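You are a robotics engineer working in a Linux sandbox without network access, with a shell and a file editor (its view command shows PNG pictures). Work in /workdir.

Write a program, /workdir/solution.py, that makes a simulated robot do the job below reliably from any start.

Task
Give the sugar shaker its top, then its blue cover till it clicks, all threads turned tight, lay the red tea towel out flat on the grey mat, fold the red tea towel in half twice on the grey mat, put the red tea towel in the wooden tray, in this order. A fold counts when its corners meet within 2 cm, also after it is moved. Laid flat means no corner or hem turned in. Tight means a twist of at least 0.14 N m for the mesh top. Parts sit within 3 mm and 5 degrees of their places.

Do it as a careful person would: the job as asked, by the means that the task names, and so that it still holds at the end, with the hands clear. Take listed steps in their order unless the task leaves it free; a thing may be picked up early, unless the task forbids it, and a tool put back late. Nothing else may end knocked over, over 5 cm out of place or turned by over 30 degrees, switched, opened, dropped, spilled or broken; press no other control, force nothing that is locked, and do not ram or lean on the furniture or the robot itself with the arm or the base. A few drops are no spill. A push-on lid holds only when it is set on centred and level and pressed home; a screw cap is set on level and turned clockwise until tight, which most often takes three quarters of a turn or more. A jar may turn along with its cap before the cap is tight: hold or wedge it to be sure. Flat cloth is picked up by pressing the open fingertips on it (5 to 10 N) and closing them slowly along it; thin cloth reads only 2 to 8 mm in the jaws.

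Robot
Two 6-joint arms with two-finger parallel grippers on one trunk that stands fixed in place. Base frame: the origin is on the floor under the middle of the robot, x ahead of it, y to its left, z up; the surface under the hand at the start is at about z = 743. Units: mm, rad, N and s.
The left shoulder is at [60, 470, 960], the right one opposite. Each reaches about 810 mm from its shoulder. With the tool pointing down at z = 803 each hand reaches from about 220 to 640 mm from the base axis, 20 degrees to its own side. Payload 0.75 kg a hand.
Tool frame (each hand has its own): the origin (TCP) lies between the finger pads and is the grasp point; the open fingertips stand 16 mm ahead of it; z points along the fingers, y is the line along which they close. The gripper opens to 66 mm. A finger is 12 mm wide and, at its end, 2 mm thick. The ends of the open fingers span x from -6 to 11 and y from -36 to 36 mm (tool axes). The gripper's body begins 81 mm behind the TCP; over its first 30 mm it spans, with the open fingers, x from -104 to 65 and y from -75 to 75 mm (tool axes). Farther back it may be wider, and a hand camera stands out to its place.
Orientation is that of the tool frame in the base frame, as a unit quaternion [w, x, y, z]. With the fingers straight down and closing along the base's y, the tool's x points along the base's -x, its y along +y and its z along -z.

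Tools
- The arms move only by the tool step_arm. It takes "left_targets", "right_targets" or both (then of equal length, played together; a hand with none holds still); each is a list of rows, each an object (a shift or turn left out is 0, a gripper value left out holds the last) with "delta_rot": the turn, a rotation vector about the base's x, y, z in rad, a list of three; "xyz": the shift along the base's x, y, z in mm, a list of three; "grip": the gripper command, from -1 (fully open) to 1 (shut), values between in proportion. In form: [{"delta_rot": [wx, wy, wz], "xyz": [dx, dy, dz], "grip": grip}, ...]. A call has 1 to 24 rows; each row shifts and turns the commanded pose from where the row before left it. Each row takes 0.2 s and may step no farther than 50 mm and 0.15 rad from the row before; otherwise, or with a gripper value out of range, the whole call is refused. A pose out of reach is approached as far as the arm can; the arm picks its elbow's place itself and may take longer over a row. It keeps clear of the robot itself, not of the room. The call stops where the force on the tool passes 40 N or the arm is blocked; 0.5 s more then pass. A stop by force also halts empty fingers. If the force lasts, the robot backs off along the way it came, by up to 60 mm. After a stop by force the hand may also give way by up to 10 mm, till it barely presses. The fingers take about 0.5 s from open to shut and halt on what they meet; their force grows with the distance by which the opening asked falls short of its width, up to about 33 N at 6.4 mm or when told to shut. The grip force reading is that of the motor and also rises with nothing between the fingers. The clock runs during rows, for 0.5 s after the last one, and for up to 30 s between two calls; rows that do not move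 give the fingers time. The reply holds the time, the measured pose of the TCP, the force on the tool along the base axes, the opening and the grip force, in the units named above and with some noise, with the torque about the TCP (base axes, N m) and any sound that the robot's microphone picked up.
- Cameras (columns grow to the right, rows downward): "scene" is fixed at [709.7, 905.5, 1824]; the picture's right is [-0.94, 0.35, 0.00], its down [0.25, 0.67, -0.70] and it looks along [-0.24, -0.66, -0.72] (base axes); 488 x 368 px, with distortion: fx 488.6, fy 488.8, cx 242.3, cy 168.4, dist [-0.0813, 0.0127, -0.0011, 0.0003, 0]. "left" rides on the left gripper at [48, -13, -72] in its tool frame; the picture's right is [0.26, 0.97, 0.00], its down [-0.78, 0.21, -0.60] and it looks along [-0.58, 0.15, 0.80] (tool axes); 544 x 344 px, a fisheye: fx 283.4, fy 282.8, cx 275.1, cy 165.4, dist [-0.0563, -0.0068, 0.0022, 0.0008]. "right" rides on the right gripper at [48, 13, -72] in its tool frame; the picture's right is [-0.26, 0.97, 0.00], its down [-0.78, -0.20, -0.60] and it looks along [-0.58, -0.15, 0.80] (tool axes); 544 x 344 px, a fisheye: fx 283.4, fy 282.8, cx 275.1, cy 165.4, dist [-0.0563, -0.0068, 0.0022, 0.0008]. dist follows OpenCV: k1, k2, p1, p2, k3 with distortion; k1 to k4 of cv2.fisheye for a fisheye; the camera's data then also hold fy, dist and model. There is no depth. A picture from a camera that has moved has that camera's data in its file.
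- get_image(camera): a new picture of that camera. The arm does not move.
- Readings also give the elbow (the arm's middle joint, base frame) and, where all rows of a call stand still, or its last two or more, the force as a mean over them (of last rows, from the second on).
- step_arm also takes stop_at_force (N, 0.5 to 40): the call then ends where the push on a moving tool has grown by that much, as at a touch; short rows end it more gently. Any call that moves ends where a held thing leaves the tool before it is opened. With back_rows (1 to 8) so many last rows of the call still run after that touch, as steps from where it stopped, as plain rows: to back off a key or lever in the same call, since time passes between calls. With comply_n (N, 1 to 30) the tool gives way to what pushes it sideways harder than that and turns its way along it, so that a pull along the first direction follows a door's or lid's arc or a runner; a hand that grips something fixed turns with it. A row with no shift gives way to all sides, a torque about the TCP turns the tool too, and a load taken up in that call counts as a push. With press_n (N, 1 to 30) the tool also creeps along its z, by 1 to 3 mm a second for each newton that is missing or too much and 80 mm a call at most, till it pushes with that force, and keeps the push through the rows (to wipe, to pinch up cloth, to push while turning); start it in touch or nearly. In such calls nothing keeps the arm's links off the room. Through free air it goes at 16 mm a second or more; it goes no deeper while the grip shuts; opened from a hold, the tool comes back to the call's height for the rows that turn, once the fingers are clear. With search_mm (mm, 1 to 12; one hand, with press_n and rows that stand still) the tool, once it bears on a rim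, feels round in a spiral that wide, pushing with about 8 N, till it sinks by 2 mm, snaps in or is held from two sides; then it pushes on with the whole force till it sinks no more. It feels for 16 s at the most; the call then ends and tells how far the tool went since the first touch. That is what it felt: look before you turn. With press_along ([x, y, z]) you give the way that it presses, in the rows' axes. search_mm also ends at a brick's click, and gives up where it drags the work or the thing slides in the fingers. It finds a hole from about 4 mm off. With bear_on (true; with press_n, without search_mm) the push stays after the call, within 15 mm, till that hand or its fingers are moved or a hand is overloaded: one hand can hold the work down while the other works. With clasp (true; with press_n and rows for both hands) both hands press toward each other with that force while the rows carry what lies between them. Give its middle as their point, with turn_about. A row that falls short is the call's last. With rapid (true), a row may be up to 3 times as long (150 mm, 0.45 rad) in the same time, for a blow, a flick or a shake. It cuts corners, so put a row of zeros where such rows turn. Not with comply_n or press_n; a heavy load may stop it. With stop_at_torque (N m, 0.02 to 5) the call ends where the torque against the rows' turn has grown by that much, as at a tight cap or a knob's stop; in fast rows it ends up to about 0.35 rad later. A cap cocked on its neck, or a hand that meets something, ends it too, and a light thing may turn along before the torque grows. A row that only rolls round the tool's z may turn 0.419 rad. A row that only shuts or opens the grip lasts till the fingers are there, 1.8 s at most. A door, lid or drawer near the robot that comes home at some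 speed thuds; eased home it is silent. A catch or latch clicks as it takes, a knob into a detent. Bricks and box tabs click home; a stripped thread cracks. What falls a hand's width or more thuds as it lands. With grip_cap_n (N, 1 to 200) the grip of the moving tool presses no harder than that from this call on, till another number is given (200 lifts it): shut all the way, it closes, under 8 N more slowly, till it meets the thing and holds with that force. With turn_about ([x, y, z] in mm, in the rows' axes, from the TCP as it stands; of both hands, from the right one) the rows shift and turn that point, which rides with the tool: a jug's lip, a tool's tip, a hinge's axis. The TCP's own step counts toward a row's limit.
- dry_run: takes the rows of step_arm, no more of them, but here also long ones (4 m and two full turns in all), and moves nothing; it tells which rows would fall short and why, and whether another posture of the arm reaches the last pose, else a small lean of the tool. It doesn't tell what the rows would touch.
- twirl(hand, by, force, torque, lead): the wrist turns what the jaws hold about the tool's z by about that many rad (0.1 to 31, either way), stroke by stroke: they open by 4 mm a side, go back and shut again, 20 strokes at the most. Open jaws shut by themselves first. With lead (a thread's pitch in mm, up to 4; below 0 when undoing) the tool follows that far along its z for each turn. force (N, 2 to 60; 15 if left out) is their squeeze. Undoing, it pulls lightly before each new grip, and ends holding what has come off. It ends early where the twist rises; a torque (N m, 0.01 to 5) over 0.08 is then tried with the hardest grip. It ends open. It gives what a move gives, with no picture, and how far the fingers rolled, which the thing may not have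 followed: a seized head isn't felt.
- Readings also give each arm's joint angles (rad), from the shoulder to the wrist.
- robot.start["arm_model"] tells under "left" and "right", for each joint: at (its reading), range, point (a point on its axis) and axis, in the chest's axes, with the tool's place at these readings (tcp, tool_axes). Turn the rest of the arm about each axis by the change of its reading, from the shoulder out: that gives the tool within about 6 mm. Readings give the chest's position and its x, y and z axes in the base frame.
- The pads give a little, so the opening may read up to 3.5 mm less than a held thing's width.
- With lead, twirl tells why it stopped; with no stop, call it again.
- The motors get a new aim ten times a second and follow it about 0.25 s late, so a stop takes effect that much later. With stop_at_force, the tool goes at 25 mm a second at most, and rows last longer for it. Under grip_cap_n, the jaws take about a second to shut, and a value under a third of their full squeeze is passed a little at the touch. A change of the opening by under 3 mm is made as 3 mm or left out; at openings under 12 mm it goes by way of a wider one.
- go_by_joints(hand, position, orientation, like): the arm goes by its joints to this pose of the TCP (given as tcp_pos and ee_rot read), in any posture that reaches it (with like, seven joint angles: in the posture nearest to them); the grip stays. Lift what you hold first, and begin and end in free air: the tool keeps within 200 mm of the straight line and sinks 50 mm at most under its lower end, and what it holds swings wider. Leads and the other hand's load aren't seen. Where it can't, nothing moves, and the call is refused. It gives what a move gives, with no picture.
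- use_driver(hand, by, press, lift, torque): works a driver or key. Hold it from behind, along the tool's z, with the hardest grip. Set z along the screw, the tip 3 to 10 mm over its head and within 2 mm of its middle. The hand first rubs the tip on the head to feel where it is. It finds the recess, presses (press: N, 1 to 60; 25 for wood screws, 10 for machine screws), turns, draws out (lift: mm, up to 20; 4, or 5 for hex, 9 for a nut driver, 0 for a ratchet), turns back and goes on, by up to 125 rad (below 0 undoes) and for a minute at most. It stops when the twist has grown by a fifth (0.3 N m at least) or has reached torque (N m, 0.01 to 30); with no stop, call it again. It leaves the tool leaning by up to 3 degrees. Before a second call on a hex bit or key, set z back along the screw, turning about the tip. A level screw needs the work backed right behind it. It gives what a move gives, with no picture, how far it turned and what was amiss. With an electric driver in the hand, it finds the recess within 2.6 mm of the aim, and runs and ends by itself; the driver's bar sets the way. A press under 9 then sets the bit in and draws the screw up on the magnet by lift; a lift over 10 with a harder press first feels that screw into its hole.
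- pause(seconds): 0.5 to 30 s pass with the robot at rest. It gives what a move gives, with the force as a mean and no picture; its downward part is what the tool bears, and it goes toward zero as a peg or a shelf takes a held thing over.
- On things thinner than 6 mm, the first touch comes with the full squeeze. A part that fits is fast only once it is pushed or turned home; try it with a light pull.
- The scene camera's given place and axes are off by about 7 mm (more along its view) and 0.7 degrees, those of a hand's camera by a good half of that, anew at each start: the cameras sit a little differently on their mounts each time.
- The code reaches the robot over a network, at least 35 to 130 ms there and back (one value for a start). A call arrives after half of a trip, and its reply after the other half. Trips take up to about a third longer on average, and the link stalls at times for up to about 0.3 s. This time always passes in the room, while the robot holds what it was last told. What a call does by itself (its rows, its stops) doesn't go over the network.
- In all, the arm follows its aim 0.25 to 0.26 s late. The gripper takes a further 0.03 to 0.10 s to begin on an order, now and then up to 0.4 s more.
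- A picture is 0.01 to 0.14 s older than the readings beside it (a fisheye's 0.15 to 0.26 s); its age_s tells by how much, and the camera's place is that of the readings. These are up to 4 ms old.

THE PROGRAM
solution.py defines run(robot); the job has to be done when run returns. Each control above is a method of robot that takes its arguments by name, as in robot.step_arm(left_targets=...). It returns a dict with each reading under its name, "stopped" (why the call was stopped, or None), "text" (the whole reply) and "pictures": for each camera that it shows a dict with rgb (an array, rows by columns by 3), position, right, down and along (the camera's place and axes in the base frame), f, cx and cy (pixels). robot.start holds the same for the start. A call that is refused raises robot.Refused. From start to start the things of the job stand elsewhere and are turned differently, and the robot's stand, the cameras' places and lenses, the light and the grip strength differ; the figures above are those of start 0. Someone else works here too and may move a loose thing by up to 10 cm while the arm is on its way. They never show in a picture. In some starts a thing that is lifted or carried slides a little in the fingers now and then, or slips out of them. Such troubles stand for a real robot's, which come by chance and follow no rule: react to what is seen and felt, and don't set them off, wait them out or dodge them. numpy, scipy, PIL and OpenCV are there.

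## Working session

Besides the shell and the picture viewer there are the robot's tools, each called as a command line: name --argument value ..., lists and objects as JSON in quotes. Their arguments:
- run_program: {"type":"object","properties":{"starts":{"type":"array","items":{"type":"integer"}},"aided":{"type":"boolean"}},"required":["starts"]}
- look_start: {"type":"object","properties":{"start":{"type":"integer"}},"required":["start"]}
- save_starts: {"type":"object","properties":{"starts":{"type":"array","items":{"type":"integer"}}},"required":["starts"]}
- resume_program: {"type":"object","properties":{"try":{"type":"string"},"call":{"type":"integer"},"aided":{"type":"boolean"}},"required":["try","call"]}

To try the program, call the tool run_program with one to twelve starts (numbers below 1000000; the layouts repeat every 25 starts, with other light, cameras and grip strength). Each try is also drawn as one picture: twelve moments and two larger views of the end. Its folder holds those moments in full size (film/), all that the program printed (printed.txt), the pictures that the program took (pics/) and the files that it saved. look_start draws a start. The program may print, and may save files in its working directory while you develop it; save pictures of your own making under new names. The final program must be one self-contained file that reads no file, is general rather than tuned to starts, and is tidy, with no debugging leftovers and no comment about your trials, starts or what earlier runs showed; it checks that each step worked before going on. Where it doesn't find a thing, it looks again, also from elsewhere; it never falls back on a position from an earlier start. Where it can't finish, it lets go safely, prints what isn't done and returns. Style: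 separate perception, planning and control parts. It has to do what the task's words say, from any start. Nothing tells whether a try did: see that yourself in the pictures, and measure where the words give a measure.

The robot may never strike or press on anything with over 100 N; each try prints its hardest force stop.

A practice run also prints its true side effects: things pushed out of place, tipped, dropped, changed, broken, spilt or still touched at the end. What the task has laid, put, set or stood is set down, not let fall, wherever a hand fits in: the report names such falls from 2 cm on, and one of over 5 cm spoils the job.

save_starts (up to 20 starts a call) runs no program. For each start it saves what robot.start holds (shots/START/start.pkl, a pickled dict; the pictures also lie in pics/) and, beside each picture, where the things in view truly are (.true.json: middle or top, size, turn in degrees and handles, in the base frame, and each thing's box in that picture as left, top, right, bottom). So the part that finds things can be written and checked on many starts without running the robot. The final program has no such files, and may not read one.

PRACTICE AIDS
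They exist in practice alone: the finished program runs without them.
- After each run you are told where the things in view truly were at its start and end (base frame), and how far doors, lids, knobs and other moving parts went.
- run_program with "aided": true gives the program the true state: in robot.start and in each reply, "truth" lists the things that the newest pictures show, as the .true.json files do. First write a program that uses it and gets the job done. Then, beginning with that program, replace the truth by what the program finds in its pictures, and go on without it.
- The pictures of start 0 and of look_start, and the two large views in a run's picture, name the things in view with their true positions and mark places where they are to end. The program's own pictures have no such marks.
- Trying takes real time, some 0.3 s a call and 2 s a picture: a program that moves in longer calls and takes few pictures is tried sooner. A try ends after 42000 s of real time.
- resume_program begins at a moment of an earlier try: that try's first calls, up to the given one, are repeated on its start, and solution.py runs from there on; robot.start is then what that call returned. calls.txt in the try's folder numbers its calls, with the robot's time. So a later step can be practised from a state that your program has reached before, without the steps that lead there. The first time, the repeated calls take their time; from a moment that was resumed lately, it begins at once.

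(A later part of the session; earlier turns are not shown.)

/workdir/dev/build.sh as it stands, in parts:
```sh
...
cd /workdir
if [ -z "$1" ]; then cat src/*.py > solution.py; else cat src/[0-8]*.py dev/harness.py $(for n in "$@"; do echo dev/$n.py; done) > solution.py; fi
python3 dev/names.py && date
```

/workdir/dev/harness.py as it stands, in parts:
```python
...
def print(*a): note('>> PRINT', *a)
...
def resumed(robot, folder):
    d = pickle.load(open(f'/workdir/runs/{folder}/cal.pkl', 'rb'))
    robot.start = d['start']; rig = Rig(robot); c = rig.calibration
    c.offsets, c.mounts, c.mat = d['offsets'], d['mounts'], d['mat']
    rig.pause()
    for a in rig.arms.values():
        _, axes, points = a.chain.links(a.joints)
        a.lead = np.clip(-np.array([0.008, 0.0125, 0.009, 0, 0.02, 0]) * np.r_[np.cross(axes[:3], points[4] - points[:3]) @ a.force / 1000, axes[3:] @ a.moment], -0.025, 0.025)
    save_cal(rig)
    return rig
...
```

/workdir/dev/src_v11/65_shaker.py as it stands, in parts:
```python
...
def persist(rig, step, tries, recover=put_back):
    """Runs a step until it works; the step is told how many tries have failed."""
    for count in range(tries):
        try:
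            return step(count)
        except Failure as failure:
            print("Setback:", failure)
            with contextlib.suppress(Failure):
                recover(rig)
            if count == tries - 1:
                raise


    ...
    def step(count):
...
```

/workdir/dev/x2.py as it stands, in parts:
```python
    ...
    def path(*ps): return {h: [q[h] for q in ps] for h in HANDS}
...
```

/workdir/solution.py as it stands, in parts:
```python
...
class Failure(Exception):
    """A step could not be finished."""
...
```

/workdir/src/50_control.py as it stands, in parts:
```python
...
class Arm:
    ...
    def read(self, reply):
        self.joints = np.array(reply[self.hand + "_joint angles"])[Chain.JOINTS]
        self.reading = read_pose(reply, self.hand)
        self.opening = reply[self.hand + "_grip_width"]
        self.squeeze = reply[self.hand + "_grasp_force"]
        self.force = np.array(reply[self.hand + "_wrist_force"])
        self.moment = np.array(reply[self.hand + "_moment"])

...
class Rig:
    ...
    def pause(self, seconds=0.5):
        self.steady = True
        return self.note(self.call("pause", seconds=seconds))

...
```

View /workdir/view/a.png

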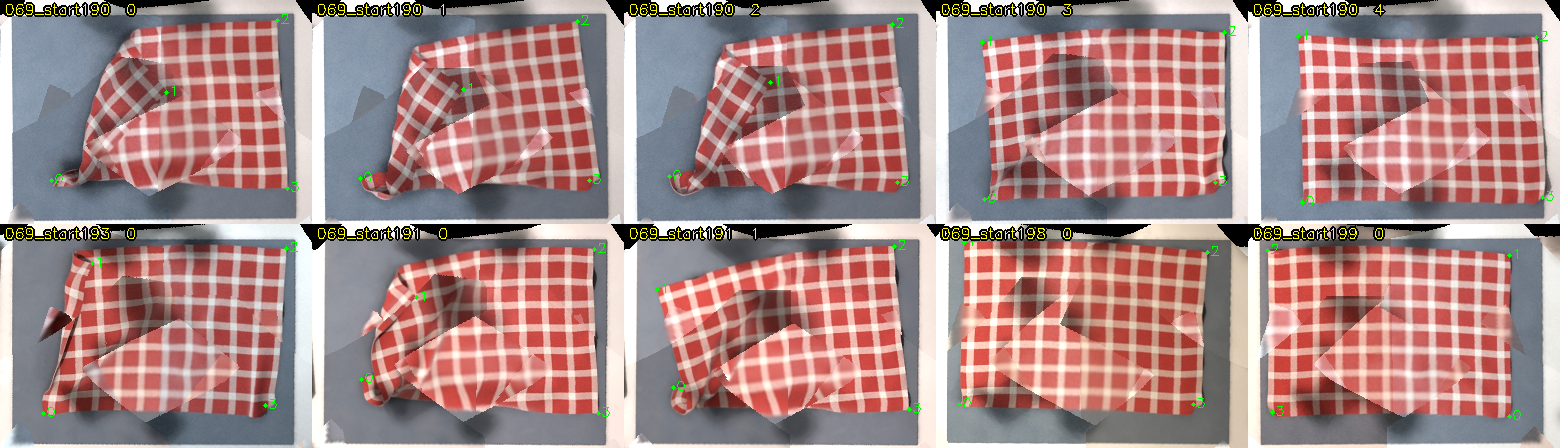

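```bash
cd /workdir && cat src/10_camera.py src/30_part_vision.py; cat dev/names.py
```

```text
# ======================================================================================
# Perception: cameras and pictures
# ======================================================================================

class Camera:
    """One picture together with the lens and the place it was taken from."""

    def __init__(self, picture):
        self.rgb = np.asarray(picture["rgb"], np.float32)
        axes = np.array([picture["right"], picture["down"], picture["along"]]).T
        self.pose = frame(picture["position"], Rotation.from_matrix(axes).as_matrix())
        self.focal = np.array([picture["f"], picture.get("fy", picture["f"])])
        self.centre = np.array([picture["cx"], picture["cy"]])
        self.dist = np.array(picture.get("dist", np.zeros(5)), float)
        self.fisheye = picture.get("model") == "fisheye"
        self.clear = np.ones(self.rgb.shape[:2], np.float32)

    @property
    def position(self):
        return self.pose[:3, 3]

    def placed(self, pose):
        camera = copy.copy(self)
        camera.pose = pose
        return camera

    def _fisheye_gain(self, angle):
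        square, k = np.minimum(angle * angle, 2.6), self.dist
        return 1 + square * (k[0] + square * (k[1] + square * (k[2] + square * k[3])))

    def _radial_terms(self, xy):
        x, y, k = xy[..., 0], xy[..., 1], self.dist
        square = np.minimum(x * x + y * y, 2.0)
        gain = 1 + square * (k[0] + square * (k[1] + square * k[4]))
        skew = np.stack([2 * k[2] * x * y + k[3] * (square + 2 * x * x),
                         k[2] * (square + 2 * y * y) + 2 * k[3] * x * y], -1)
        return gain[..., None], skew

    def project(self, points):
        local = (np.asarray(points, float) - self.position) @ self.pose[:3, :3]
        if self.fisheye:
            radius = np.hypot(local[..., 0], local[..., 1]) + 1e-9
            angle = np.arctan2(radius, local[..., 2])
            xy = local[..., :2] * (angle * self._fisheye_gain(angle) / radius)[..., None]
        else:
            xy = local[..., :2] / np.maximum(local[..., 2:], 1.0)
            gain, skew = self._radial_terms(xy)
            xy = xy * gain + skew
        return xy * self.focal + self.centre

    def rays(self, pixels):
        bent = (np.asarray(pixels, float) - self.centre) / self.focal
        if self.fisheye:
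            radius = angle = length(bent) + 1e-9
            for _ in range(6):
                angle = radius / self._fisheye_gain(angle)
            local = np.concatenate([bent * (np.sin(angle) / radius)[..., None], np.cos(angle)[..., None]], -1)
        else:
            xy = bent
            for _ in range(6):
                gain, skew = self._radial_terms(xy)
                xy = (bent - skew) / gain
            local = unit(np.concatenate([xy, np.ones_like(xy[..., :1])], -1))
        return local @ self.pose[:3, :3].T

    def on_plane(self, pixels, z):
        rays = self.rays(pixels)
        return self.position + rays * ((z - self.position[2]) / np.minimum(rays[..., 2], -1e-3))[..., None]

    def sees(self, pixels):
        """Whether these pixels lie in the picture and are not hidden by the robot."""
        return sample(self.clear, pixels) > 0.99

    def mask(self, points):
        """Marks what the hull of these points hides."""
        pixels = np.clip(self.project(points), -3000, 3000).astype(np.int32)
        self.clear = cv2.fillPoly(self.clear.copy(), [cv2.convexHull(pixels)], 0.0)

    def mask_fingers(self, tool, opening):
        """Marks the lens's dark rim and the fingers of the tool that carries this camera."""
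        self.clear = cv2.circle(np.zeros_like(self.clear), tuple(self.centre.astype(int).tolist()),
                                int(0.95 * self.focal[0]), 1.0, -1)
        edges = np.vstack([np.linspace(a, b, 5) for a, b in itertools.combinations(FINGER_HULL, 2)])
        for side in (1, -1):
            self.mask(carry(tool, (edges + [0, opening / 2, 0]) * [1, side, 1]))

    def mask_balls(self, centres, radii):
        for centre, radius in zip(centres, radii):
            sight = unit(centre - self.position)
            if sight @ self.pose[:3, 2] > 0.2:
                across = radius * unit(np.cross(sight, [0.01, 0.02, 1.0]))
                self.mask([centre + turn(sight * angle) @ across for angle in np.arange(0, 6.2, 0.52)])


def disc(radius):
    return cv2.getStructuringElement(cv2.MORPH_ELLIPSE, (2 * int(radius) + 1,) * 2)


def sample(image, pixels):
    """Interpolated values of an image at pixels of any array shape; 0 outside of it."""
    pixels = np.asarray(pixels, np.float32)
    flat = np.clip(pixels.reshape(-1, 2), -9, 9999)
    padded = np.vstack([flat, np.zeros((-len(flat) % 512 or (0 if len(flat) else 512), 2), np.float32)])
    values = cv2.remap(image, padded.reshape(-1, 512, 2), None, cv2.INTER_LINEAR)
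    return values.reshape(len(padded), -1)[:len(flat)].reshape(pixels.shape[:-1] + image.shape[2:])


class Grid:
    """A level raster over the table: rows run along x, columns along y."""

    def __init__(self, area, step):
        self.origin, self.step = np.array([area[0], area[2]]), step
        self.xy = np.stack(np.meshgrid(np.arange(area[0], area[1], step), np.arange(area[2], area[3], step),
                                       indexing="ij"), -1)

    def cell(self, points):
        """Column and row of points."""
        return ((np.asarray(points)[..., :2] - self.origin) / self.step)[..., ::-1]

    def place(self, cells):
        return np.asarray(cells, float)[..., ::-1] * self.step + self.origin

    def view(self, camera, z):
        """The picture as seen from above on the plane at height z, and where it is valid."""
        pixels = camera.project(np.dstack([self.xy, np.full(self.xy.shape[:2], z)]))
        return sample(camera.rgb, pixels), camera.sees(pixels)


def table_white(camera):
    """The colour in which this picture shows the bare table."""
    colours, valid = Grid(TABLE_AREA, 8.0).view(camera, TABLE_Z)
    colours = colours[valid]
    if len(colours) < 20:
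        return np.full(3, 200.0)
    level = colours.min(1)
    return np.maximum(np.median(colours[level >= np.percentile(level, 80)], axis=0), 30.0)


def peak_offsets(scores):
    """For each row, the interpolated index of its highest score, and that score."""
    rows = np.arange(len(scores))
    best = np.clip(scores.argmax(1), 1, scores.shape[1] - 2)
    before, peak, after = scores[rows, best - 1], scores[rows, best], scores[rows, best + 1]
    return best + np.clip(0.5 * (before - after) / np.minimum(before - 2 * peak + after, -1e-6), -0.5, 0.5), peak


def picture_normals(camera, points, tangents, outward):
    """Pixels of outline points and the outline's outward normals in the picture."""
    pixels = camera.project(points)
    along = camera.project(points + tangents) - pixels
    normals = unit(np.stack([-along[:, 1], along[:, 0]], 1))
    return pixels, normals * np.sign(np.sum((camera.project(points + outward) - pixels) * normals, 1))[:, None]


# ======================================================================================
# Perception: the mat, and calibration on its edges
# ======================================================================================

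def best_rectangle(grid, inside, outside, size, rim, angles):
    """The rectangle that best covers one score map and is rimmed by another: x, y, angle, score."""
    reach = int((np.hypot(*size) / 2 + rim) / grid.step) + 1
    local = np.mgrid[-reach:reach + 1, -reach:reach + 1].transpose(1, 2, 0) * grid.step
    best = (0.0, 0.0, 0.0, -np.inf)
    for angle in angles:
        beyond = (np.abs(local @ turn(angle * UP)[:2, :2]) - size / 2).max(2)
        score = 0.0
        for values, kernel in ((inside, beyond < 0), (outside, (beyond > 0) & (beyond < rim))):
            score = score + cv2.filter2D(values.astype(np.float32), -1, (kernel / kernel.sum()).astype(np.float32),
                                         borderType=cv2.BORDER_CONSTANT) / 2
        cell = np.unravel_index(score.argmax(), score.shape)
        if score[cell] > best[3]:
            best = (*grid.xy[cell], angle, score[cell])
    return best


def find_mat(cameras):
    """Rough x, y and angle of the mat, or None."""
    grid = Grid(TABLE_AREA, 5.0)
    grey_blue, bright = np.zeros((2,) + grid.xy.shape[:2])
    for camera in cameras:
        colours, valid = grid.view(camera, MAT_Z)
        colours = colours / table_white(camera)
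        level = colours.mean(2)
        grey_blue += valid & (level > 0.22) & (level < 0.72) & (colours[..., 2] > 1.04 * colours[..., 0])
        bright += valid & (level > 0.72) & (colours[..., 2] > 0.85 * colours[..., 0])
    contrast = np.clip(grey_blue - bright, -1, 1)
    *mat, score = best_rectangle(grid, contrast, -contrast, MAT_SIZE, 20.0, np.radians(np.arange(-30, 31, 3)))
    return np.array(mat) if score > 0.4 else None


def mat_frame(mat):
    return frame(at_height(mat, MAT_Z), turn(mat[2] * UP))


def mat_edges(camera, mat, reach):
    """Points on the mat's edge in its own frame, where the picture shows them, and the normals there."""
    points, outward = [], []
    for axis, sign in itertools.product((0, 1), (-1, 1)):
        for place in np.arange(8 - MAT_SIZE[1 - axis] / 2, MAT_SIZE[1 - axis] / 2 - 7, 12.0):
            outward.append(sign * np.eye(3)[axis])
            points.append(outward[-1] * MAT_SIZE[axis] / 2 + place * np.eye(3)[1 - axis])
    points, outward, pose = np.array(points), np.array(outward), mat_frame(mat)
    side_shows = np.sum((carry(inverse(pose), camera.position) - points) * outward, 1) > 0
    points[side_shows, 2] = TABLE_Z - MAT_Z
    outward = outward @ pose[:3, :3].T
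    pixels, normals = picture_normals(camera, carry(pose, points), np.cross(outward, UP), outward)
    steps = np.arange(-reach - 4, reach + 4.1, 0.5)
    probes = pixels[:, None] + normals[:, None] * steps[:, None]
    colours = sample(cv2.GaussianBlur(camera.rgb, (0, 0), 0.7), probes) + 1.0
    grey, blueness, seen = colours.mean(2), colours[..., 2] / colours[..., 0], camera.sees(probes)
    inner, outer = np.s_[:, :-16], np.s_[:, 16:]
    likely = (seen[inner] & seen[outer] & (grey[inner] > 0.25 * grey[outer]) & (grey[outer] > 1.25 * grey[inner])
              & (blueness[inner] > 1.04 * blueness[outer]) & (blueness[outer] > 0.7 * blueness[inner]))
    index, rise = peak_offsets(np.where(likely, grey[:, 9:-7] - grey[:, 7:-9], 0.0))
    found = rise > 6
    pixels = pixels + normals * (0.5 * index - reach)[:, None]
    return points[found], pixels[found], normals[found]


def finger_edges(camera, hand, reach):
    """The same for the outline of the open fingertips; the camera is placed in the tool's frame."""
    points, tangents, outward = [], [], []
    for side, near in ((SIDE[hand], 0.0), (-SIDE[hand], 0.8)):
        for end, along, out in (([-0.5, 32.5, 14], [3, 0, 0], [0, -1, 0]),
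                                ([-2.4, 33 + near, 12], [-0.8, 0, -4], [0, -1, 0]),
                                ([9.5 + near, 33.5, 13], [0.65, 1.35, -3], [1, 0, 0])):
            for count in (0.7, 1.7, 2.7):
                points.append((np.array(end) + count * np.array(along)) * [1, side, 1])
                tangents.append(unit(along) * [1, side, 1])
                outward.append(np.array(out) * [1, side, 1])
    points = np.array(points)
    pixels, normals = picture_normals(camera, points, np.array(tangents), np.array(outward))
    steps = np.arange(-reach - 1, reach + 1.1, 0.5)
    grey = sample(cv2.GaussianBlur(camera.rgb.mean(2), (0, 0), 0.7), pixels[:, None] + normals[:, None] * steps[:, None])
    index, rise = peak_offsets((grey[:, 4:] - grey[:, :-4]) * (grey[:, :-4] < 1.2 * grey.min() + 40))
    found = rise > 10
    return points[found], (pixels + normals * (0.5 * index - reach)[:, None])[found], normals[found]


class Calibration:
    """Offsets of the joint readings, errors of the camera mounts, and the place of the mat."""

    JOINT_SPREAD = np.array([0.02, 0.02, 0.02, 0.04, 0.03, 0.06])
    HAND_SPREAD = np.array([4.0, 4.0, 4.0, 0.006, 0.006, 0.006])
    SCENE_SPREAD = np.array([8.0, 8.0, 12.0, 0.012, 0.012, 0.012])
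    MAT_SPREAD = np.array([30.0, 30.0, 0.1])

    def __init__(self, chains, seats):
        self.chains, self.seats = chains, seats
        self.offsets = {hand: np.zeros(6) for hand in HANDS}
        self.mounts = {name: np.zeros(6) for name in HANDS + ("scene",)}
        self.mat = None

    def correction(self, hand, joints):
        """Takes poses that the readings give at these joint angles to the true ones."""
        chain = self.chains[hand]
        return chain.pose(joints + self.offsets[hand]) @ inverse(chain.pose(joints))

    def mount(self, name):
        return frame(self.mounts[name][:3], turn(self.mounts[name][3:]))

    def seat(self, hand):
        """The true pose of a hand's camera in its tool frame."""
        return self.seats[hand] @ self.mount(hand)

    def corrected(self, name, camera, joints):
        pose = camera.pose @ self.mount(name)
        return camera.placed(pose if name == "scene" else self.correction(name, joints) @ pose)

    def fit(self, shots):
        """Adjusts everything to (name, camera, joints) shots; gives each one's count of agreeing mat points."""
        blocks = [self.offsets[hand] for hand in HANDS] + list(self.mounts.values()) + [self.mat]
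        spread = np.concatenate([self.JOINT_SPREAD] * 2 + [self.HAND_SPREAD] * 2 + [self.SCENE_SPREAD, self.MAT_SPREAD])
        expected = np.r_[np.zeros(30), self.mat]
        scaled = (np.concatenate(blocks) - expected) / spread
        by_hand = [(name, camera) for name, camera, _ in shots if name in HANDS]

        def misses(values):
            for block, part in zip(blocks, np.split(expected + values * spread, np.arange(6, 31, 6))):
                block[:] = part
            to_mat = inverse(mat_frame(self.mat))
            cameras = [self.corrected(*shot) for shot in shots]
            cameras = [camera.placed(to_mat @ camera.pose) for camera in cameras]
            cameras += [camera.placed(self.seat(hand)) for hand, camera in by_hand]
            return [np.sum((camera.project(points) - pixels) * normals, 1)
                    for camera, (points, pixels, normals) in zip(cameras, edges)]

        for reach in (30, 14, 8, 4, 3):
            edges = [mat_edges(self.corrected(*shot), self.mat, reach) for shot in shots]
            if reach < 30:
                edges += [finger_edges(camera.placed(self.seat(hand)), hand, reach) for hand, camera in by_hand]
            scale = max(reach / 8, 0.4)
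            scaled = least_squares(lambda values: np.r_[np.concatenate(misses(values)) / scale, values], scaled,
                                   loss="soft_l1" if reach > 5 else "cauchy", max_nfev=6).x
            agreeing = [int(np.sum(np.abs(miss) < 1.0)) for miss in misses(scaled)]
        return agreeing[:len(shots)]


# ======================================================================================
# Perception: the shaker's parts
# ======================================================================================

# A rim of a round part has a radius, a height, a weight in a fit, and a slope by which it stands out from what rises
# above it, which decides how much of its far side shows. A stretch of wall has a radius, two heights and a weight.
# The level is that of the part's foot over the table; blueness and brightness are ranges for its upper face.
Part = collections.namedtuple("Part", "name height level grip_depth blueness brightness rims walls")
CAN = Part("shaker can", 82.0, 0.0, 26.0, (-0.2, 0.2), (-0.45, 9.0),
           [(22.8, 82.0, 3.0, 99.0), (24.0, 72.0, 1.5, 0.1), (27.0, 69.3, 1.5, 0.0), (27.0, 0.5, 0.7, -0.2)],
           [(24.0, 73.0, 80.0, 4.0), (27.0, 56.0, 67.0, 3.0), (27.0, 40.0, 55.0, 3.0), (27.0, 15.0, 38.0, 3.0)])
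TOP = Part("mesh top", 21.0, 0.0, 18.5, (-0.22, 0.22), (-1.6, -0.15),
           [(23.2, 21.0, 2.0, 99.0), (28.0, 0.0, 1.5, 0.0), (28.0, 12.5, 1.0, 0.5), (24.4, 20.0, 1.0, 1.2),
            (24.4, 13.0, 1.0, 0.0)], [(28.0, 1.0, 11.5, 2.0), (24.4, 14.0, 19.5, 1.0)])
COVER = Part("blue cover", 13.0, 0.0, 10.5, (0.22, 9.0), (-9.0, 9.0),
             [(27.5, 12.5, 2.0, 99.0), (28.0, 0.0, 1.5, 0.0)], [(28.0, 1.0, 11.5, 2.0)])
TOP_ON_CAN = TOP._replace(level=72.5, grip_depth=21.0)
COVER_ON_TOP = COVER._replace(level=85.0, grip_depth=22.0)
GOOD_FIT = 0.43


class PartView:
    """How well the outline of a part, put at trial places, agrees with the edges in one picture."""

    ARCS = 16

    def __init__(self, camera, part):
        self.camera, self.part = camera, part
        logs = np.log(camera.rgb + 20.0)
        logs -= np.median(logs[logs.min(2) >= np.percentile(logs.min(2), 90)], axis=0)
        self.blueness, self.brightness = cv2.GaussianBlur(logs[..., 2] - logs[..., 0], (0, 0), 0.5), logs.mean(2)
        self.shade = self.blueness if part.blueness[0] > 0 else self.brightness
        self.slopes = {}

    def slope(self, blur):
        blur = round(blur, 1)
        if blur not in self.slopes:
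            self.slopes[blur] = blur * np.dstack(np.gradient(cv2.GaussianBlur(self.shade, (0, 0), blur))[::-1])
        return self.slopes[blur]

    def rim_arcs(self, feet, density):
        """For each foot, short arcs of the rims as seen from it, and the weights of those that face the camera."""
        rims = np.repeat(np.array(self.part.rims), self.ARCS, 0)[:, :, None]
        angles = np.tile(np.linspace(0, 2 * np.pi, self.ARCS * density, endpoint=False), len(self.part.rims))
        outward = np.stack([np.cos(angles), np.sin(angles), 0 * angles], 1).reshape(-1, density, 3)
        arcs = rims[:, 0, None] * outward + rims[:, 1, None] * UP
        sight = (self.camera.position - feet)[:, None] - arcs.mean(1)
        shows = np.sum(sight * outward.mean(1), -1) > -rims[:, 3, 0] * sight[..., 2] + 8.0
        return np.broadcast_to(arcs, (len(feet),) + arcs.shape), shows * rims[:, 2, 0]

    def wall_lines(self, feet, density):
        """The same for the walls' outlines."""
        walls = np.repeat(np.array(self.part.walls), 2, 0)
        sight = (self.camera.position - feet)[:, None, :2]
        share = walls[:, 0] / length(sight)
        angles = np.arctan2(sight[..., 1], sight[..., 0]) + np.arccos(np.minimum(share, 1)) * np.resize([1, -1], len(walls))
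        lines = (walls[:, :1] * np.stack([np.cos(angles), np.sin(angles), 0 * angles], -1))[:, :, None]
        steepness = (self.camera.position - feet)[:, 2:] - walls[:, 2]
        return (lines + np.linspace(walls[:, 1], walls[:, 2], density).T[..., None] * UP,
                (share < 0.8) * walls[:, 3] / np.hypot(1, steepness / length(sight)))

    def agreement(self, places, blur_mm, density):
        """Edge strength and weight of the outline in view, for rows of x, y, z and, optionally, two tilts."""
        camera, feet = self.camera, places[:, :3]
        model, weight = (np.concatenate(pair, 1) for pair in zip(self.rim_arcs(feet, density), self.wall_lines(feet, density)))
        if places.shape[1] > 3:
            model = model + np.cross(np.pad(places[:, 3:], ((0, 0), (0, 1)))[:, None, None], model)
        pixels = camera.project(feet[:, None, None] + model)
        weight = weight * camera.sees(pixels).all(-1)
        along = unit(np.gradient(pixels, axis=2))
        distance = np.median(length(camera.position - feet - self.part.height * UP))
        slope = sample(self.slope(max(0.8, blur_mm * camera.focal[0] / distance)), pixels)
        edge = np.abs(np.mean(slope[..., 0] * along[..., 1] - slope[..., 1] * along[..., 0], -1))
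        strength = (edge / (length(slope).mean(-1) + 0.003)) ** 4 * np.minimum(edge / 0.1, 1.0) ** 0.25
        return np.sum(strength * weight, 1), weight.sum(1)

    def face(self, feet):
        """For each foot: whether the part's upper face is in view, has its hue, and has its usual brightness."""
        spots = np.array([[0, 0, 0], [13, 0, 0], [-13, 0, 0], [0, 13, 0], [0, -13, 0]]) + self.part.height * UP
        pixels = self.camera.project(feet[:, None] + spots)
        tests = [self.camera.sees(pixels).sum(1) >= 4]
        for image, (low, high) in ((self.blueness, self.part.blueness), (self.brightness, self.part.brightness)):
            value = np.median(sample(image, pixels), axis=1)
            tests.append(tests[-1] & (value > low) & (value < high))
        return np.array(tests)


def part_scores(views, places, blur_mm, density):
    strength, weight = np.sum([view.agreement(places, blur_mm, density) for view in views], axis=0)
    return strength / np.maximum(weight, 1.2 * PartView.ARCS * views[0].part.rims[0][2])


def spot_part(cameras, part, area):
    """The likeliest places of the part's foot in an area, the best first."""
    views, grid = [PartView(camera, part) for camera in cameras], Grid(area, 3.0)
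    places = np.dstack([grid.xy, np.full(grid.xy.shape[:2], TABLE_Z + 1 + part.level)]).reshape(-1, 3)
    _, likely, usual = np.any([view.face(places) for view in views], axis=0)
    scores = np.zeros(len(places), np.float32)
    for batch in np.array_split(np.flatnonzero(likely), 1 + likely.sum() // 4000) if likely.any() else []:
        scores[batch] = part_scores(views, places[batch], 1.5, 2)
    scores = (scores + 0.06 * usual).reshape(grid.xy.shape[:2])
    peaks = np.flatnonzero((scores == cv2.dilate(scores, disc(6))) & (scores > 0))
    return places[peaks[np.argsort(-scores.flat[peaks])]]


def fit_part(cameras, part, guess, spread):
    """The part's frame near a guess at its foot, and its score; the spread is of x, y, z and, if given, two tilts."""
    views = [PartView(camera, part) for camera in cameras]
    spread = np.array(spread, float)
    guess = place = np.r_[guess, np.zeros(len(spread) - 3)]
    steps = np.array([1.0, 1.0, 1.0, 0.03, 0.03])[:len(spread)]
    reaches = [np.arange(-int(2.5 * size / step), int(2.5 * size / step) + 1) * step
               for size, step in zip(spread, (1.5, 1.5, 3.0, 1.0, 1.0))]
    moves = np.array(list(itertools.product(*reaches)))
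    near = np.array(list(itertools.product((0, -1, 1), repeat=len(spread)))) * steps
    for moves, blur in [(moves, 1.0)] + [(near * size, max(0.7 * size, 0.3)) for size in np.repeat([1.0, 0.5, 0.2], 4)]:
        places = place + moves
        scores = part_scores(views, places, blur, 5)
        place = places[np.argmax(scores - 0.005 * np.sum(((places - guess) / spread) ** 2, 1))]
    score = part_scores(views, place[None], 0.6, 5)[0]
    return frame(place[:3], turn(np.pad(place[3:], (0, 6 - len(place))))), score


def match_parts(cameras, parts, target):
    """Which of the parts shows best near a target: the part, its foot and whether all pictures show it; or None."""
    area, matches = np.repeat(target[:2], 2) + [-170, 170, -200, 200], []
    for part in parts:
        views = [PartView(camera, part) for camera in cameras]
        for place in spot_part(cameras, part, area)[:4]:
            pose, score = fit_part(cameras, part, place, (3, 3, 2))
            in_view, hue, usual = np.mean([view.face(pose[None, :3, 3])[:, 0] for view in views], axis=0)
            if hue > 0 and score + 0.08 * (usual - 0.4) > GOOD_FIT:
                matches.append((score + 0.1 * (in_view + usual), part, pose[:3, 3], in_view == 1))
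    return max(matches, key=lambda match: match[0])[1:] if matches else None
import symtable,builtins,sys
src=open('/workdir/solution.py').read(); t=symtable.symtable(src,'s','exec')
top={s.get_name() for s in t.get_symbols() if s.is_assigned() or s.is_imported() or s.is_namespace()}
def walk(b):
    for s in b.get_symbols():
        if s.is_global() and s.is_referenced() and s.get_name() not in top and not hasattr(builtins,s.get_name()): print('UNDEFINED',b.get_name(),s.get_name())
    for c in b.get_children(): walk(c)
walk(t)
```

```bash
cd /workdir && python3 - <<'E'
import sys; sys.path.insert(0,'dev'); from ed import sub
sub('src/65_shaker.py','''    """Runs a step until it works; the step is told how many tries have failed."""
    for count in range(tries):
        try:
            return step(count)
        except Failure as failure:
            print("Setback:", failure)
            with contextlib.suppress(Failure):
                recover(rig)
            if count == tries - 1:
                raise
''','''    """Runs a step, which is told how many tries have failed, until it works; a picture that defies measuring fails it too."""
    for count in range(tries):
        try:
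            return step(count)
        except (Failure, ValueError, cv2.error) as failure:
            print("Setback:", failure)
            with contextlib.suppress(Failure):
                recover(rig)
            if count == tries - 1:
                raise Failure(failure) from failure
''')
sub('src/50_control.py','''        self.force = np.array(reply[self.hand + "_wrist_force"])
''','')
sub('dev/harness.py','''    rig.pause()
    for a in rig.arms.values():
''','''    r = rig.pause()
    for a in rig.arms.values():
        a.force = np.array(r[a.hand + '_wrist_force'])
''')
E
dev/build.sh; python3 - <<'E'
import re,collections
s=open('/workdir/solution.py').read(); c=collections.Counter(re.findall(r'\w+',s))
print([n for n in re.findall(r'def (\w+)',s)+re.findall(r'\b([A-Z][A-Z_]+)\b',s) if c[n]<2], max(map(len,s.splitlines())))
E
```

```text
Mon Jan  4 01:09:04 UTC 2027
['on_plane', 'AHEAD', 'MORPH_ELLIPSE', 'INTER_LINEAR', 'BORDER_CONSTANT', 'RETR_EXTERNAL', 'CHAIN_APPROX_NONE', 'DIST_HUBER', 'CC_STAT_AREA', 'CAMERA_LEAN'] 136
```

run_program --starts '[1000,1001,1002,1003,1004,1005,1006,1007,1008,1009,1012,1013]'

```text
start 1000: the program ran to its end; ended at 1444 s after 918 calls; force stops 0; side effects: none; picture: runs/070_start1000/film.png
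truly, at the start (base frame, mm): shaker can middle [610.0, -385.0, 781.0], turned -101.0 degrees; mesh top middle [704.0, -457.0, 750.0], turned -82.0 degrees; blue cover middle [725.0, 241.0, 746.0], turned -55.0 degrees; red tea towel middle [428.0, 341.0, 762.0], its own corners [[390.0, 315.0, 742.0], [424.0, 227.0, 741.0], [496.0, 242.0, 770.0], [512.0, 443.0, 741.0]], 26% lying open; grey mat top [443.0, -60.0, 743.0], turned -90.0 degrees; linen tray top [399.0, -454.0, 745.0], turned -86.0 degrees; tea towel middle [68.0, 948.0, 913.0], its own corners [[-46.0, 781.0, 911.0], [-41.0, 783.0, 913.0], [-42.0, 790.0, 914.0], [-42.0, 794.0, 916.0]], 26% lying open; wooden tray middle [399.0, -454.0, 752.0], turned -86.0 degrees
truly, at the end (base frame, mm): shaker can middle [611.0, -386.0, 781.0], turned -112.0 degrees; mesh top middle [611.0, -386.0, 822.0], turned 87.0 degrees; blue cover middle [611.0, -386.0, 831.0], turned -94.0 degrees; red tea towel middle [396.0, -469.0, 749.0], its own corners [[289.0, -422.0, 749.0], [293.0, -420.0, 755.0], [283.0, -422.0, 746.0], [281.0, -422.0, 748.0]], 26% lying open; grey mat top [443.0, -60.0, 743.0], turned -90.0 degrees; linen tray top [400.0, -454.0, 745.0], turned -86.0 degrees; wooden tray middle [400.0, -454.0, 752.0], turned -86.0 degrees
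Setback: the towel did not open
Setback: the towel did not come to lie flat
Setback: the folded towel's corners do not meet

start 1001: the program ran to its end; ended at 574 s after 370 calls; force stops 0; side effects: none; picture: runs/070_start1001/film.png
truly, at the start (base frame, mm): shaker can middle [684.0, -273.0, 781.0], turned -67.0 degrees; mesh top middle [651.0, -395.0, 750.0], turned -125.0 degrees; blue cover middle [712.0, 242.0, 746.0], turned -71.0 degrees; red tea towel middle [428.0, 441.0, 762.0], its own corners [[390.0, 415.0, 742.0], [424.0, 327.0, 741.0], [496.0, 342.0, 770.0], [512.0, 543.0, 741.0]], 26% lying open; grey mat top [443.0, 40.0, 743.0], turned -90.0 degrees; linen tray top [411.0, -356.0, 745.0], turned -89.0 degrees; wooden tray middle [411.0, -356.0, 752.0], turned -89.0 degrees
truly, at the end (base frame, mm): shaker can middle [684.0, -275.0, 781.0], turned -83.0 degrees; mesh top middle [684.0, -275.0, 822.0], turned -23.0 degrees; blue cover middle [684.0, -275.0, 832.0], turned -101.0 degrees; red tea towel middle [411.0, -358.0, 748.0], its own corners [[309.0, -301.0, 751.0], [312.0, -298.0, 752.0], [310.0, -290.0, 746.0], [308.0, -290.0, 748.0]], 27% lying open; grey mat top [443.0, 40.0, 743.0], turned -90.0 degrees; linen tray top [413.0, -357.0, 745.0], turned -89.0 degrees; wooden tray middle [413.0, -357.0, 752.0], turned -89.0 degrees

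start 1002: the program ran to its end; ended at 629 s after 408 calls; force stops 0; side effects: none; picture: runs/070_start1002/film.png
truly, at the start (base frame, mm): shaker can middle [715.0, -313.0, 781.0], turned -80.0 degrees; mesh top middle [632.0, -449.0, 750.0], turned -73.0 degrees; blue cover middle [704.0, 203.0, 746.0], turned -128.0 degrees; red tea towel middle [428.0, 341.0, 762.0], its own corners [[390.0, 316.0, 742.0], [424.0, 228.0, 741.0], [496.0, 242.0, 770.0], [512.0, 443.0, 741.0]], 26% lying open; grey mat top [443.0, -60.0, 743.0], turned -90.0 degrees; linen tray top [414.0, -475.0, 745.0], turned -89.0 degrees; tea towel middle [68.0, 948.0, 913.0], its own corners [[-46.0, 781.0, 911.0], [-41.0, 783.0, 913.0], [-42.0, 790.0, 914.0], [-42.0, 794.0, 916.0]], 26% lying open; wooden tray middle [414.0, -475.0, 752.0], turned -89.0 degrees
truly, at the end (base frame, mm): shaker can middle [391.0, -107.0, 770.0], turned 3.0 degrees; mesh top middle [398.0, -148.0, 771.0], turned -175.0 degrees; blue cover middle [399.0, -157.0, 771.0], turned -170.0 degrees; red tea towel middle [428.0, 341.0, 762.0], its own corners [[390.0, 316.0, 742.0], [424.0, 228.0, 741.0], [496.0, 242.0, 770.0], [512.0, 443.0, 741.0]], 26% lying open; grey mat top [443.0, -60.0, 743.0], turned -90.0 degrees; linen tray top [414.0, -475.0, 745.0], turned -89.0 degrees; wooden tray middle [414.0, -475.0, 752.0], turned -89.0 degrees
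Setback: the fingers did not get round the blue cover
Setback: the blue cover slipped out of the fingers
Setback: the blue cover was not found
Setback: the blue cover was not found
Setback: the blue cover was not found
Stopped: the blue cover was not found
Not done: give the sugar shaker its top and its cover
Not done: lay out and fold the red tea towel and put it in the tray

start 1003: the program ran to its end; ended at 592 s after 377 calls; force stops 0; side effects: none; picture: runs/070_start1003/film.png
truly, at the start (base frame, mm): shaker can middle [628.0, -389.0, 781.0], turned -90.0 degrees; mesh top middle [660.0, -480.0, 750.0], turned -121.0 degrees; blue cover middle [703.0, 241.0, 746.0], turned -70.0 degrees; red tea towel middle [428.0, 341.0, 762.0], its own corners [[390.0, 315.0, 742.0], [424.0, 227.0, 741.0], [496.0, 242.0, 770.0], [512.0, 443.0, 741.0]], 26% lying open; grey mat top [443.0, -60.0, 743.0], turned -90.0 degrees; linen tray top [422.0, -446.0, 745.0], turned -89.0 degrees; tea towel middle [68.0, 948.0, 913.0], its own corners [[-46.0, 781.0, 911.0], [-41.0, 783.0, 913.0], [-42.0, 790.0, 914.0], [-42.0, 794.0, 916.0]], 26% lying open; wooden tray middle [422.0, -446.0, 752.0], turned -89.0 degrees
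truly, at the end (base frame, mm): shaker can middle [626.0, -388.0, 781.0], turned -105.0 degrees; mesh top middle [626.0, -388.0, 822.0], turned 37.0 degrees; blue cover middle [626.0, -388.0, 831.0], turned -110.0 degrees; red tea towel middle [436.0, -440.0, 749.0], its own corners [[358.0, -355.0, 751.0], [356.0, -355.0, 750.0], [357.0, -354.0, 748.0], [357.0, -352.0, 746.0]], 26% lying open; grey mat top [443.0, -60.0, 743.0], turned -90.0 degrees; linen tray top [422.0, -446.0, 745.0], turned -89.0 degrees; wooden tray middle [422.0, -446.0, 752.0], turned -89.0 degrees

start 1004: the program ran to its end; ended at 702 s after 434 calls; force stops 0; side effects: none; picture: runs/070_start1004/film.png
truly, at the start (base frame, mm): shaker can middle [657.0, -384.0, 781.0], turned -100.0 degrees; mesh top middle [618.0, -460.0, 750.0], turned -96.0 degrees; blue cover middle [580.0, 264.0, 746.0], turned -94.0 degrees; red tea towel middle [428.0, 341.0, 762.0], its own corners [[390.0, 315.0, 742.0], [424.0, 227.0, 741.0], [496.0, 242.0, 770.0], [512.0, 443.0, 741.0]], 26% lying open; grey mat top [443.0, -60.0, 743.0], turned -90.0 degrees; linen tray top [414.0, -473.0, 745.0], turned -92.0 degrees; wooden tray middle [414.0, -473.0, 752.0], turned -92.0 degrees
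truly, at the end (base frame, mm): shaker can middle [661.0, -382.0, 781.0], turned -124.0 degrees; mesh top middle [661.0, -382.0, 822.0], turned 56.0 degrees; blue cover middle [661.0, -382.0, 831.0], turned -174.0 degrees; red tea towel middle [423.0, -472.0, 749.0], its own corners [[335.0, -398.0, 751.0], [332.0, -396.0, 750.0], [335.0, -392.0, 747.0], [336.0, -392.0, 746.0]], 26% lying open; grey mat top [443.0, -60.0, 743.0], turned -90.0 degrees; linen tray top [420.0, -475.0, 745.0], turned -92.0 degrees; wooden tray middle [420.0, -475.0, 752.0], turned -92.0 degrees

start 1005: the program ran to its end; ended at 812 s after 505 calls; force stops 0; side effects: none; picture: runs/070_start1005/film.png
truly, at the start (base frame, mm): shaker can middle [658.0, -365.0, 781.0], turned -97.0 degrees; mesh top middle [626.0, -484.0, 750.0], turned -113.0 degrees; blue cover middle [661.0, 194.0, 746.0], turned -85.0 degrees; red tea towel middle [428.0, 341.0, 762.0], its own corners [[390.0, 315.0, 742.0], [424.0, 227.0, 741.0], [496.0, 242.0, 770.0], [512.0, 443.0, 741.0]], 26% lying open; grey mat top [443.0, -60.0, 743.0], turned -90.0 degrees; linen tray top [414.0, -457.0, 745.0], turned -94.0 degrees; tea towel middle [68.0, 948.0, 913.0], its own corners [[-46.0, 781.0, 911.0], [-41.0, 783.0, 913.0], [-42.0, 790.0, 914.0], [-42.0, 794.0, 916.0]], 26% lying open; wooden tray middle [414.0, -457.0, 752.0], turned -94.0 degrees
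truly, at the end (base frame, mm): shaker can middle [658.0, -367.0, 781.0], turned -102.0 degrees; mesh top middle [658.0, -367.0, 822.0], turned 58.0 degrees; blue cover middle [658.0, -367.0, 831.0], turned -159.0 degrees; red tea towel middle [427.0, -464.0, 749.0], its own corners [[343.0, -386.0, 746.0], [343.0, -384.0, 748.0], [338.0, -387.0, 749.0], [340.0, -383.0, 750.0]], 25% lying open; grey mat top [443.0, -60.0, 743.0], turned -90.0 degrees; linen tray top [414.0, -457.0, 745.0], turned -94.0 degrees; wooden tray middle [414.0, -457.0, 752.0], turned -94.0 degrees
Setback: the folded towel's corners do not meet

start 1006: the program ran to its end; ended at 1197 s after 752 calls; force stops 0; side effects: none; picture: runs/070_start1006/film.png
truly, at the start (base frame, mm): shaker can middle [650.0, -357.0, 781.0], turned -68.0 degrees; mesh top middle [637.0, -458.0, 750.0], turned -71.0 degrees; blue cover middle [563.0, 267.0, 746.0], turned -122.0 degrees; red tea towel middle [428.0, 341.0, 762.0], its own corners [[390.0, 315.0, 742.0], [424.0, 227.0, 741.0], [496.0, 242.0, 770.0], [512.0, 443.0, 741.0]], 26% lying open; grey mat top [443.0, -60.0, 743.0], turned -90.0 degrees; linen tray top [409.0, -456.0, 745.0], turned -93.0 degrees; wooden tray middle [409.0, -456.0, 752.0], turned -93.0 degrees
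truly, at the end (base frame, mm): shaker can middle [651.0, -356.0, 781.0], turned -91.0 degrees; mesh top middle [651.0, -356.0, 822.0], turned 35.0 degrees; blue cover middle [651.0, -356.0, 832.0], turned 163.0 degrees; red tea towel middle [413.0, -456.0, 750.0], its own corners [[324.0, -381.0, 755.0], [372.0, -406.0, 752.0], [320.0, -380.0, 746.0], [321.0, -382.0, 748.0]], 26% lying open; grey mat top [443.0, -60.0, 743.0], turned -90.0 degrees; linen tray top [409.0, -456.0, 745.0], turned -93.0 degrees; wooden tray middle [409.0, -456.0, 752.0], turned -93.0 degrees
Setback: the mesh top slipped out of the fingers
Setback: the towel did not come to lie flat
Setback: the towel did not come to lie flat

start 1007: the program ran to its end; ended at 582 s after 387 calls; force stops 0; side effects: none; picture: runs/070_start1007/film.png
truly, at the start (base frame, mm): shaker can middle [717.0, -346.0, 781.0], turned -123.0 degrees; mesh top middle [654.0, -431.0, 750.0], turned -84.0 degrees; blue cover middle [570.0, 299.0, 746.0], turned -76.0 degrees; red tea towel middle [428.0, 341.0, 762.0], its own corners [[390.0, 315.0, 742.0], [424.0, 227.0, 741.0], [496.0, 242.0, 770.0], [512.0, 443.0, 741.0]], 26% lying open; grey mat top [443.0, -60.0, 743.0], turned -90.0 degrees; linen tray top [402.0, -469.0, 745.0], turned -86.0 degrees; tea towel middle [68.0, 948.0, 913.0], its own corners [[-46.0, 781.0, 911.0], [-41.0, 783.0, 913.0], [-42.0, 790.0, 914.0], [-42.0, 794.0, 916.0]], 26% lying open; wooden tray middle [402.0, -469.0, 752.0], turned -86.0 degrees
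truly, at the end (base frame, mm): shaker can middle [717.0, -344.0, 781.0], turned -134.0 degrees; blue cover middle [717.0, -344.0, 831.0], turned -154.0 degrees; red tea towel middle [404.0, -474.0, 748.0], its own corners [[307.0, -413.0, 753.0], [302.0, -411.0, 750.0], [301.0, -415.0, 748.0], [301.0, -411.0, 746.0]], 26% lying open; grey mat top [443.0, -60.0, 743.0], turned -90.0 degrees; linen tray top [403.0, -469.0, 745.0], turned -86.0 degrees; wooden tray middle [403.0, -469.0, 752.0], turned -86.0 degrees

start 1008: the program ran to its end; ended at 943 s after 588 calls; force stops 0; side effects: none; picture: runs/070_start1008/film.png
truly, at the start (base frame, mm): shaker can middle [701.0, -293.0, 781.0], turned -64.0 degrees; mesh top middle [611.0, -383.0, 750.0], turned -90.0 degrees; blue cover middle [599.0, 270.0, 746.0], turned -71.0 degrees; red tea towel middle [428.0, 341.0, 762.0], its own corners [[390.0, 316.0, 742.0], [424.0, 228.0, 741.0], [496.0, 242.0, 770.0], [512.0, 443.0, 741.0]], 26% lying open; grey mat top [443.0, -60.0, 743.0], turned -90.0 degrees; linen tray top [403.0, -449.0, 745.0], turned -90.0 degrees; tea towel middle [68.0, 948.0, 913.0], its own corners [[-46.0, 781.0, 911.0], [-41.0, 783.0, 913.0], [-42.0, 790.0, 914.0], [-42.0, 794.0, 916.0]], 26% lying open; wooden tray middle [403.0, -449.0, 752.0], turned -90.0 degrees
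truly, at the end (base frame, mm): shaker can middle [703.0, -293.0, 781.0], turned -71.0 degrees; mesh top middle [703.0, -293.0, 822.0], turned 73.0 degrees; blue cover middle [703.0, -293.0, 831.0], turned -144.0 degrees; red tea towel middle [418.0, -446.0, 749.0], its own corners [[334.0, -366.0, 746.0], [331.0, -364.0, 749.0], [324.0, -375.0, 749.0], [326.0, -374.0, 750.0]], 27% lying open; grey mat top [443.0, -60.0, 743.0], turned -90.0 degrees; linen tray top [403.0, -449.0, 745.0], turned -90.0 degrees; wooden tray middle [403.0, -449.0, 752.0], turned -90.0 degrees
Setback: the folded towel's corners do not meet

start 1009: the program ran to its end; ended at 1936 s after 1139 calls; force stops 0; side effects: none; picture: runs/070_start1009/film.png
truly, at the start (base frame, mm): shaker can middle [617.0, -393.0, 781.0], turned -74.0 degrees; mesh top middle [700.0, -420.0, 750.0], turned -77.0 degrees; blue cover middle [665.0, 281.0, 746.0], turned -110.0 degrees; red tea towel middle [428.0, 341.0, 762.0], its own corners [[390.0, 315.0, 742.0], [424.0, 227.0, 741.0], [496.0, 242.0, 770.0], [512.0, 443.0, 741.0]], 26% lying open; grey mat top [443.0, -60.0, 743.0], turned -90.0 degrees; linen tray top [403.0, -433.0, 745.0], turned -90.0 degrees; wooden tray middle [403.0, -433.0, 752.0], turned -90.0 degrees; tea towel middle [68.0, 948.0, 913.0], its own corners [[-46.0, 781.0, 911.0], [-41.0, 783.0, 913.0], [-42.0, 790.0, 914.0], [-42.0, 794.0, 916.0]], 26% lying open
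truly, at the end (base frame, mm): shaker can middle [616.0, -394.0, 781.0], turned -98.0 degrees; mesh top middle [616.0, -394.0, 822.0], turned 68.0 degrees; blue cover middle [616.0, -394.0, 831.0], turned 168.0 degrees; red tea towel middle [417.0, -434.0, 749.0], its own corners [[334.0, -354.0, 746.0], [331.0, -352.0, 748.0], [327.0, -357.0, 748.0], [332.0, -355.0, 751.0]], 26% lying open; grey mat top [443.0, -60.0, 743.0], turned -90.0 degrees; linen tray top [405.0, -434.0, 745.0], turned -90.0 degrees; wooden tray middle [405.0, -434.0, 752.0], turned -90.0 degrees
Setback: the folded towel's corners do not meet
Setback: the folded towel's corners do not meet
Setback: the folded towel's corners do not meet
Setback: the folded towel's corners do not meet

start 1012: the program ran to its end; ended at 634 s after 403 calls; force stops 0; side effects: none; picture: runs/070_start1012/film.png
truly, at the start (base frame, mm): shaker can middle [699.0, -238.0, 781.0], turned -120.0 degrees; mesh top middle [630.0, -412.0, 750.0], turned -67.0 degrees; blue cover middle [736.0, 317.0, 746.0], turned -56.0 degrees; red tea towel middle [428.0, 441.0, 762.0], its own corners [[390.0, 416.0, 742.0], [424.0, 328.0, 741.0], [496.0, 342.0, 770.0], [512.0, 543.0, 741.0]], 26% lying open; grey mat top [443.0, 40.0, 743.0], turned -90.0 degrees; linen tray top [407.0, -376.0, 745.0], turned -85.0 degrees; wooden tray middle [407.0, -376.0, 752.0], turned -85.0 degrees; tea towel middle [68.0, 1048.0, 913.0], its own corners [[-46.0, 881.0, 911.0], [-41.0, 883.0, 913.0], [-43.0, 890.0, 914.0], [-42.0, 894.0, 916.0]], 26% lying open
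truly, at the end (base frame, mm): shaker can middle [699.0, -235.0, 781.0], turned -151.0 degrees; mesh top middle [699.0, -235.0, 822.0], turned 82.0 degrees; blue cover middle [699.0, -235.0, 832.0], turned -47.0 degrees; red tea towel middle [434.0, -394.0, 753.0], its own corners [[366.0, -302.0, 749.0], [411.0, -368.0, 749.0], [368.0, -302.0, 748.0], [368.0, -300.0, 746.0]], 24% lying open; grey mat top [443.0, 40.0, 743.0], turned -90.0 degrees; linen tray top [407.0, -376.0, 745.0], turned -85.0 degrees; wooden tray middle [407.0, -376.0, 752.0], turned -85.0 degrees

start 1013: the program ran to its end; ended at 414 s after 299 calls; force stops 0; side effects: none; picture: runs/070_start1013/film.png
truly, at the start (base frame, mm): shaker can middle [654.0, -431.0, 781.0], turned -89.0 degrees; mesh top middle [773.0, -417.0, 750.0], turned -102.0 degrees; blue cover middle [660.0, 257.0, 746.0], turned -61.0 degrees; red tea towel middle [478.0, 291.0, 762.0], its own corners [[440.0, 266.0, 742.0], [474.0, 178.0, 741.0], [546.0, 192.0, 770.0], [562.0, 393.0, 741.0]], 26% lying open; grey mat top [493.0, -110.0, 743.0], turned -90.0 degrees; linen tray top [463.0, -532.0, 745.0], turned -91.0 degrees; tea towel middle [118.0, 898.0, 913.0], its own corners [[4.0, 731.0, 911.0], [9.0, 733.0, 913.0], [8.0, 740.0, 914.0], [8.0, 744.0, 916.0]], 26% lying open; wooden tray middle [463.0, -532.0, 752.0], turned -91.0 degrees
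truly, at the end (base frame, mm): shaker can middle [654.0, -432.0, 781.0], turned -113.0 degrees; mesh top middle [412.0, -158.0, 753.0], turned -14.0 degrees; blue cover middle [660.0, 257.0, 746.0], turned -61.0 degrees; red tea towel middle [478.0, 291.0, 762.0], its own corners [[440.0, 266.0, 742.0], [474.0, 178.0, 741.0], [546.0, 192.0, 770.0], [562.0, 393.0, 741.0]], 26% lying open; grey mat top [493.0, -110.0, 743.0], turned -90.0 degrees; linen tray top [463.0, -532.0, 745.0], turned -91.0 degrees; wooden tray middle [463.0, -532.0, 752.0], turned -91.0 degrees; tea towel middle [118.0, 898.0, 913.0], its own corners [[4.0, 731.0, 911.0], [9.0, 733.0, 913.0], [8.0, 740.0, 914.0], [8.0, 744.0, 916.0]], 26% lying open
Setback: the mesh top slid in the fingers
Setback: the mesh top did not screw tight
Setback: the mesh top did not screw tight
Setback: the mesh top is not where it was
Stopped: the mesh top is not where it was
Not done: give the sugar shaker its top and its cover
Not done: lay out and fold the red tea towel and put it in the tray
```

```bash
cd /workdir/runs; cp ../solution.py ../dev/clean_070.py; ls 070_start1013 070_start1013/film; ls 070_start1013/pics | tail -8; cat 070_start1013/pics/$(ls 070_start1013/pics | grep json | tail -1); echo; sed -n '95,135p' 070_start1013/calls.txt | cut -c1-200
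```

```text
070_start1013:
calls.txt
film
film.png
pics
printed.txt
solution.py

070_start1013/film:
00_0s.png
01_29s.png
02_49s.png
03_72s.png
04_95s.png
05_119s.png
06_144s.png
07_179s.png
08_224s.png
09_279s.png
10_352s.png
11_414s.png
320_right.json
320_right.png
324_right.json
324_right.png
330_right.json
330_right.png
334_right.json
334_right.png
{"position": [592.6, -418.3, 917.7], "right": [0.2265, 0.973, 0.0448], "down": [0.6709, -0.1892, 0.717], "along": [0.7061, -0.1324, -0.6957], "f": 283.4, "cx": 275.1, "cy": 165.4, "fy": 282.8, "dist": [-0.0563, -0.0068, 0.0022, 0.0008], "model": "fisheye", "age_s": 0.243}
95 131.0 s step_arm
96 131.1 s get_image
97 132.3 s step_arm
98 133.9 s step_arm
99 134.0 s get_image
100 135.2 s step_arm
101 136.3 s step_arm
102 137.3 s step_arm
103 138.9 s step_arm
104 138.9 s get_image
105 140.4 s step_arm
106 141.7 s step_arm
107 142.7 s step_arm
108 144.2 s step_arm
109 145.0 s step_arm
110 147.2 s step_arm
111 147.2 s get_image
112 149.2 s step_arm
113 149.3 s get_image
114 151.8 s step_arm
115 153.6 s step_arm
116 153.7 s get_image
117 154.9 s step_arm
118 156.1 s step_arm
119 157.3 s step_arm
120 158.8 s step_arm
121 158.9 s get_image
122 160.1 s step_arm
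123 161.3 s step_arm
124 162.2 s step_arm
125 163.8 s step_arm
126 163.9 s get_image
127 165.4 s step_arm
128 166.8 s step_arm
129 167.7 s step_arm
130 169.1 s step_arm
131 170.0 s step_arm
132 172.0 s step_arm
133 174.0 s step_arm
134 174.0 s get_image
135 175.3 s step_arm
```

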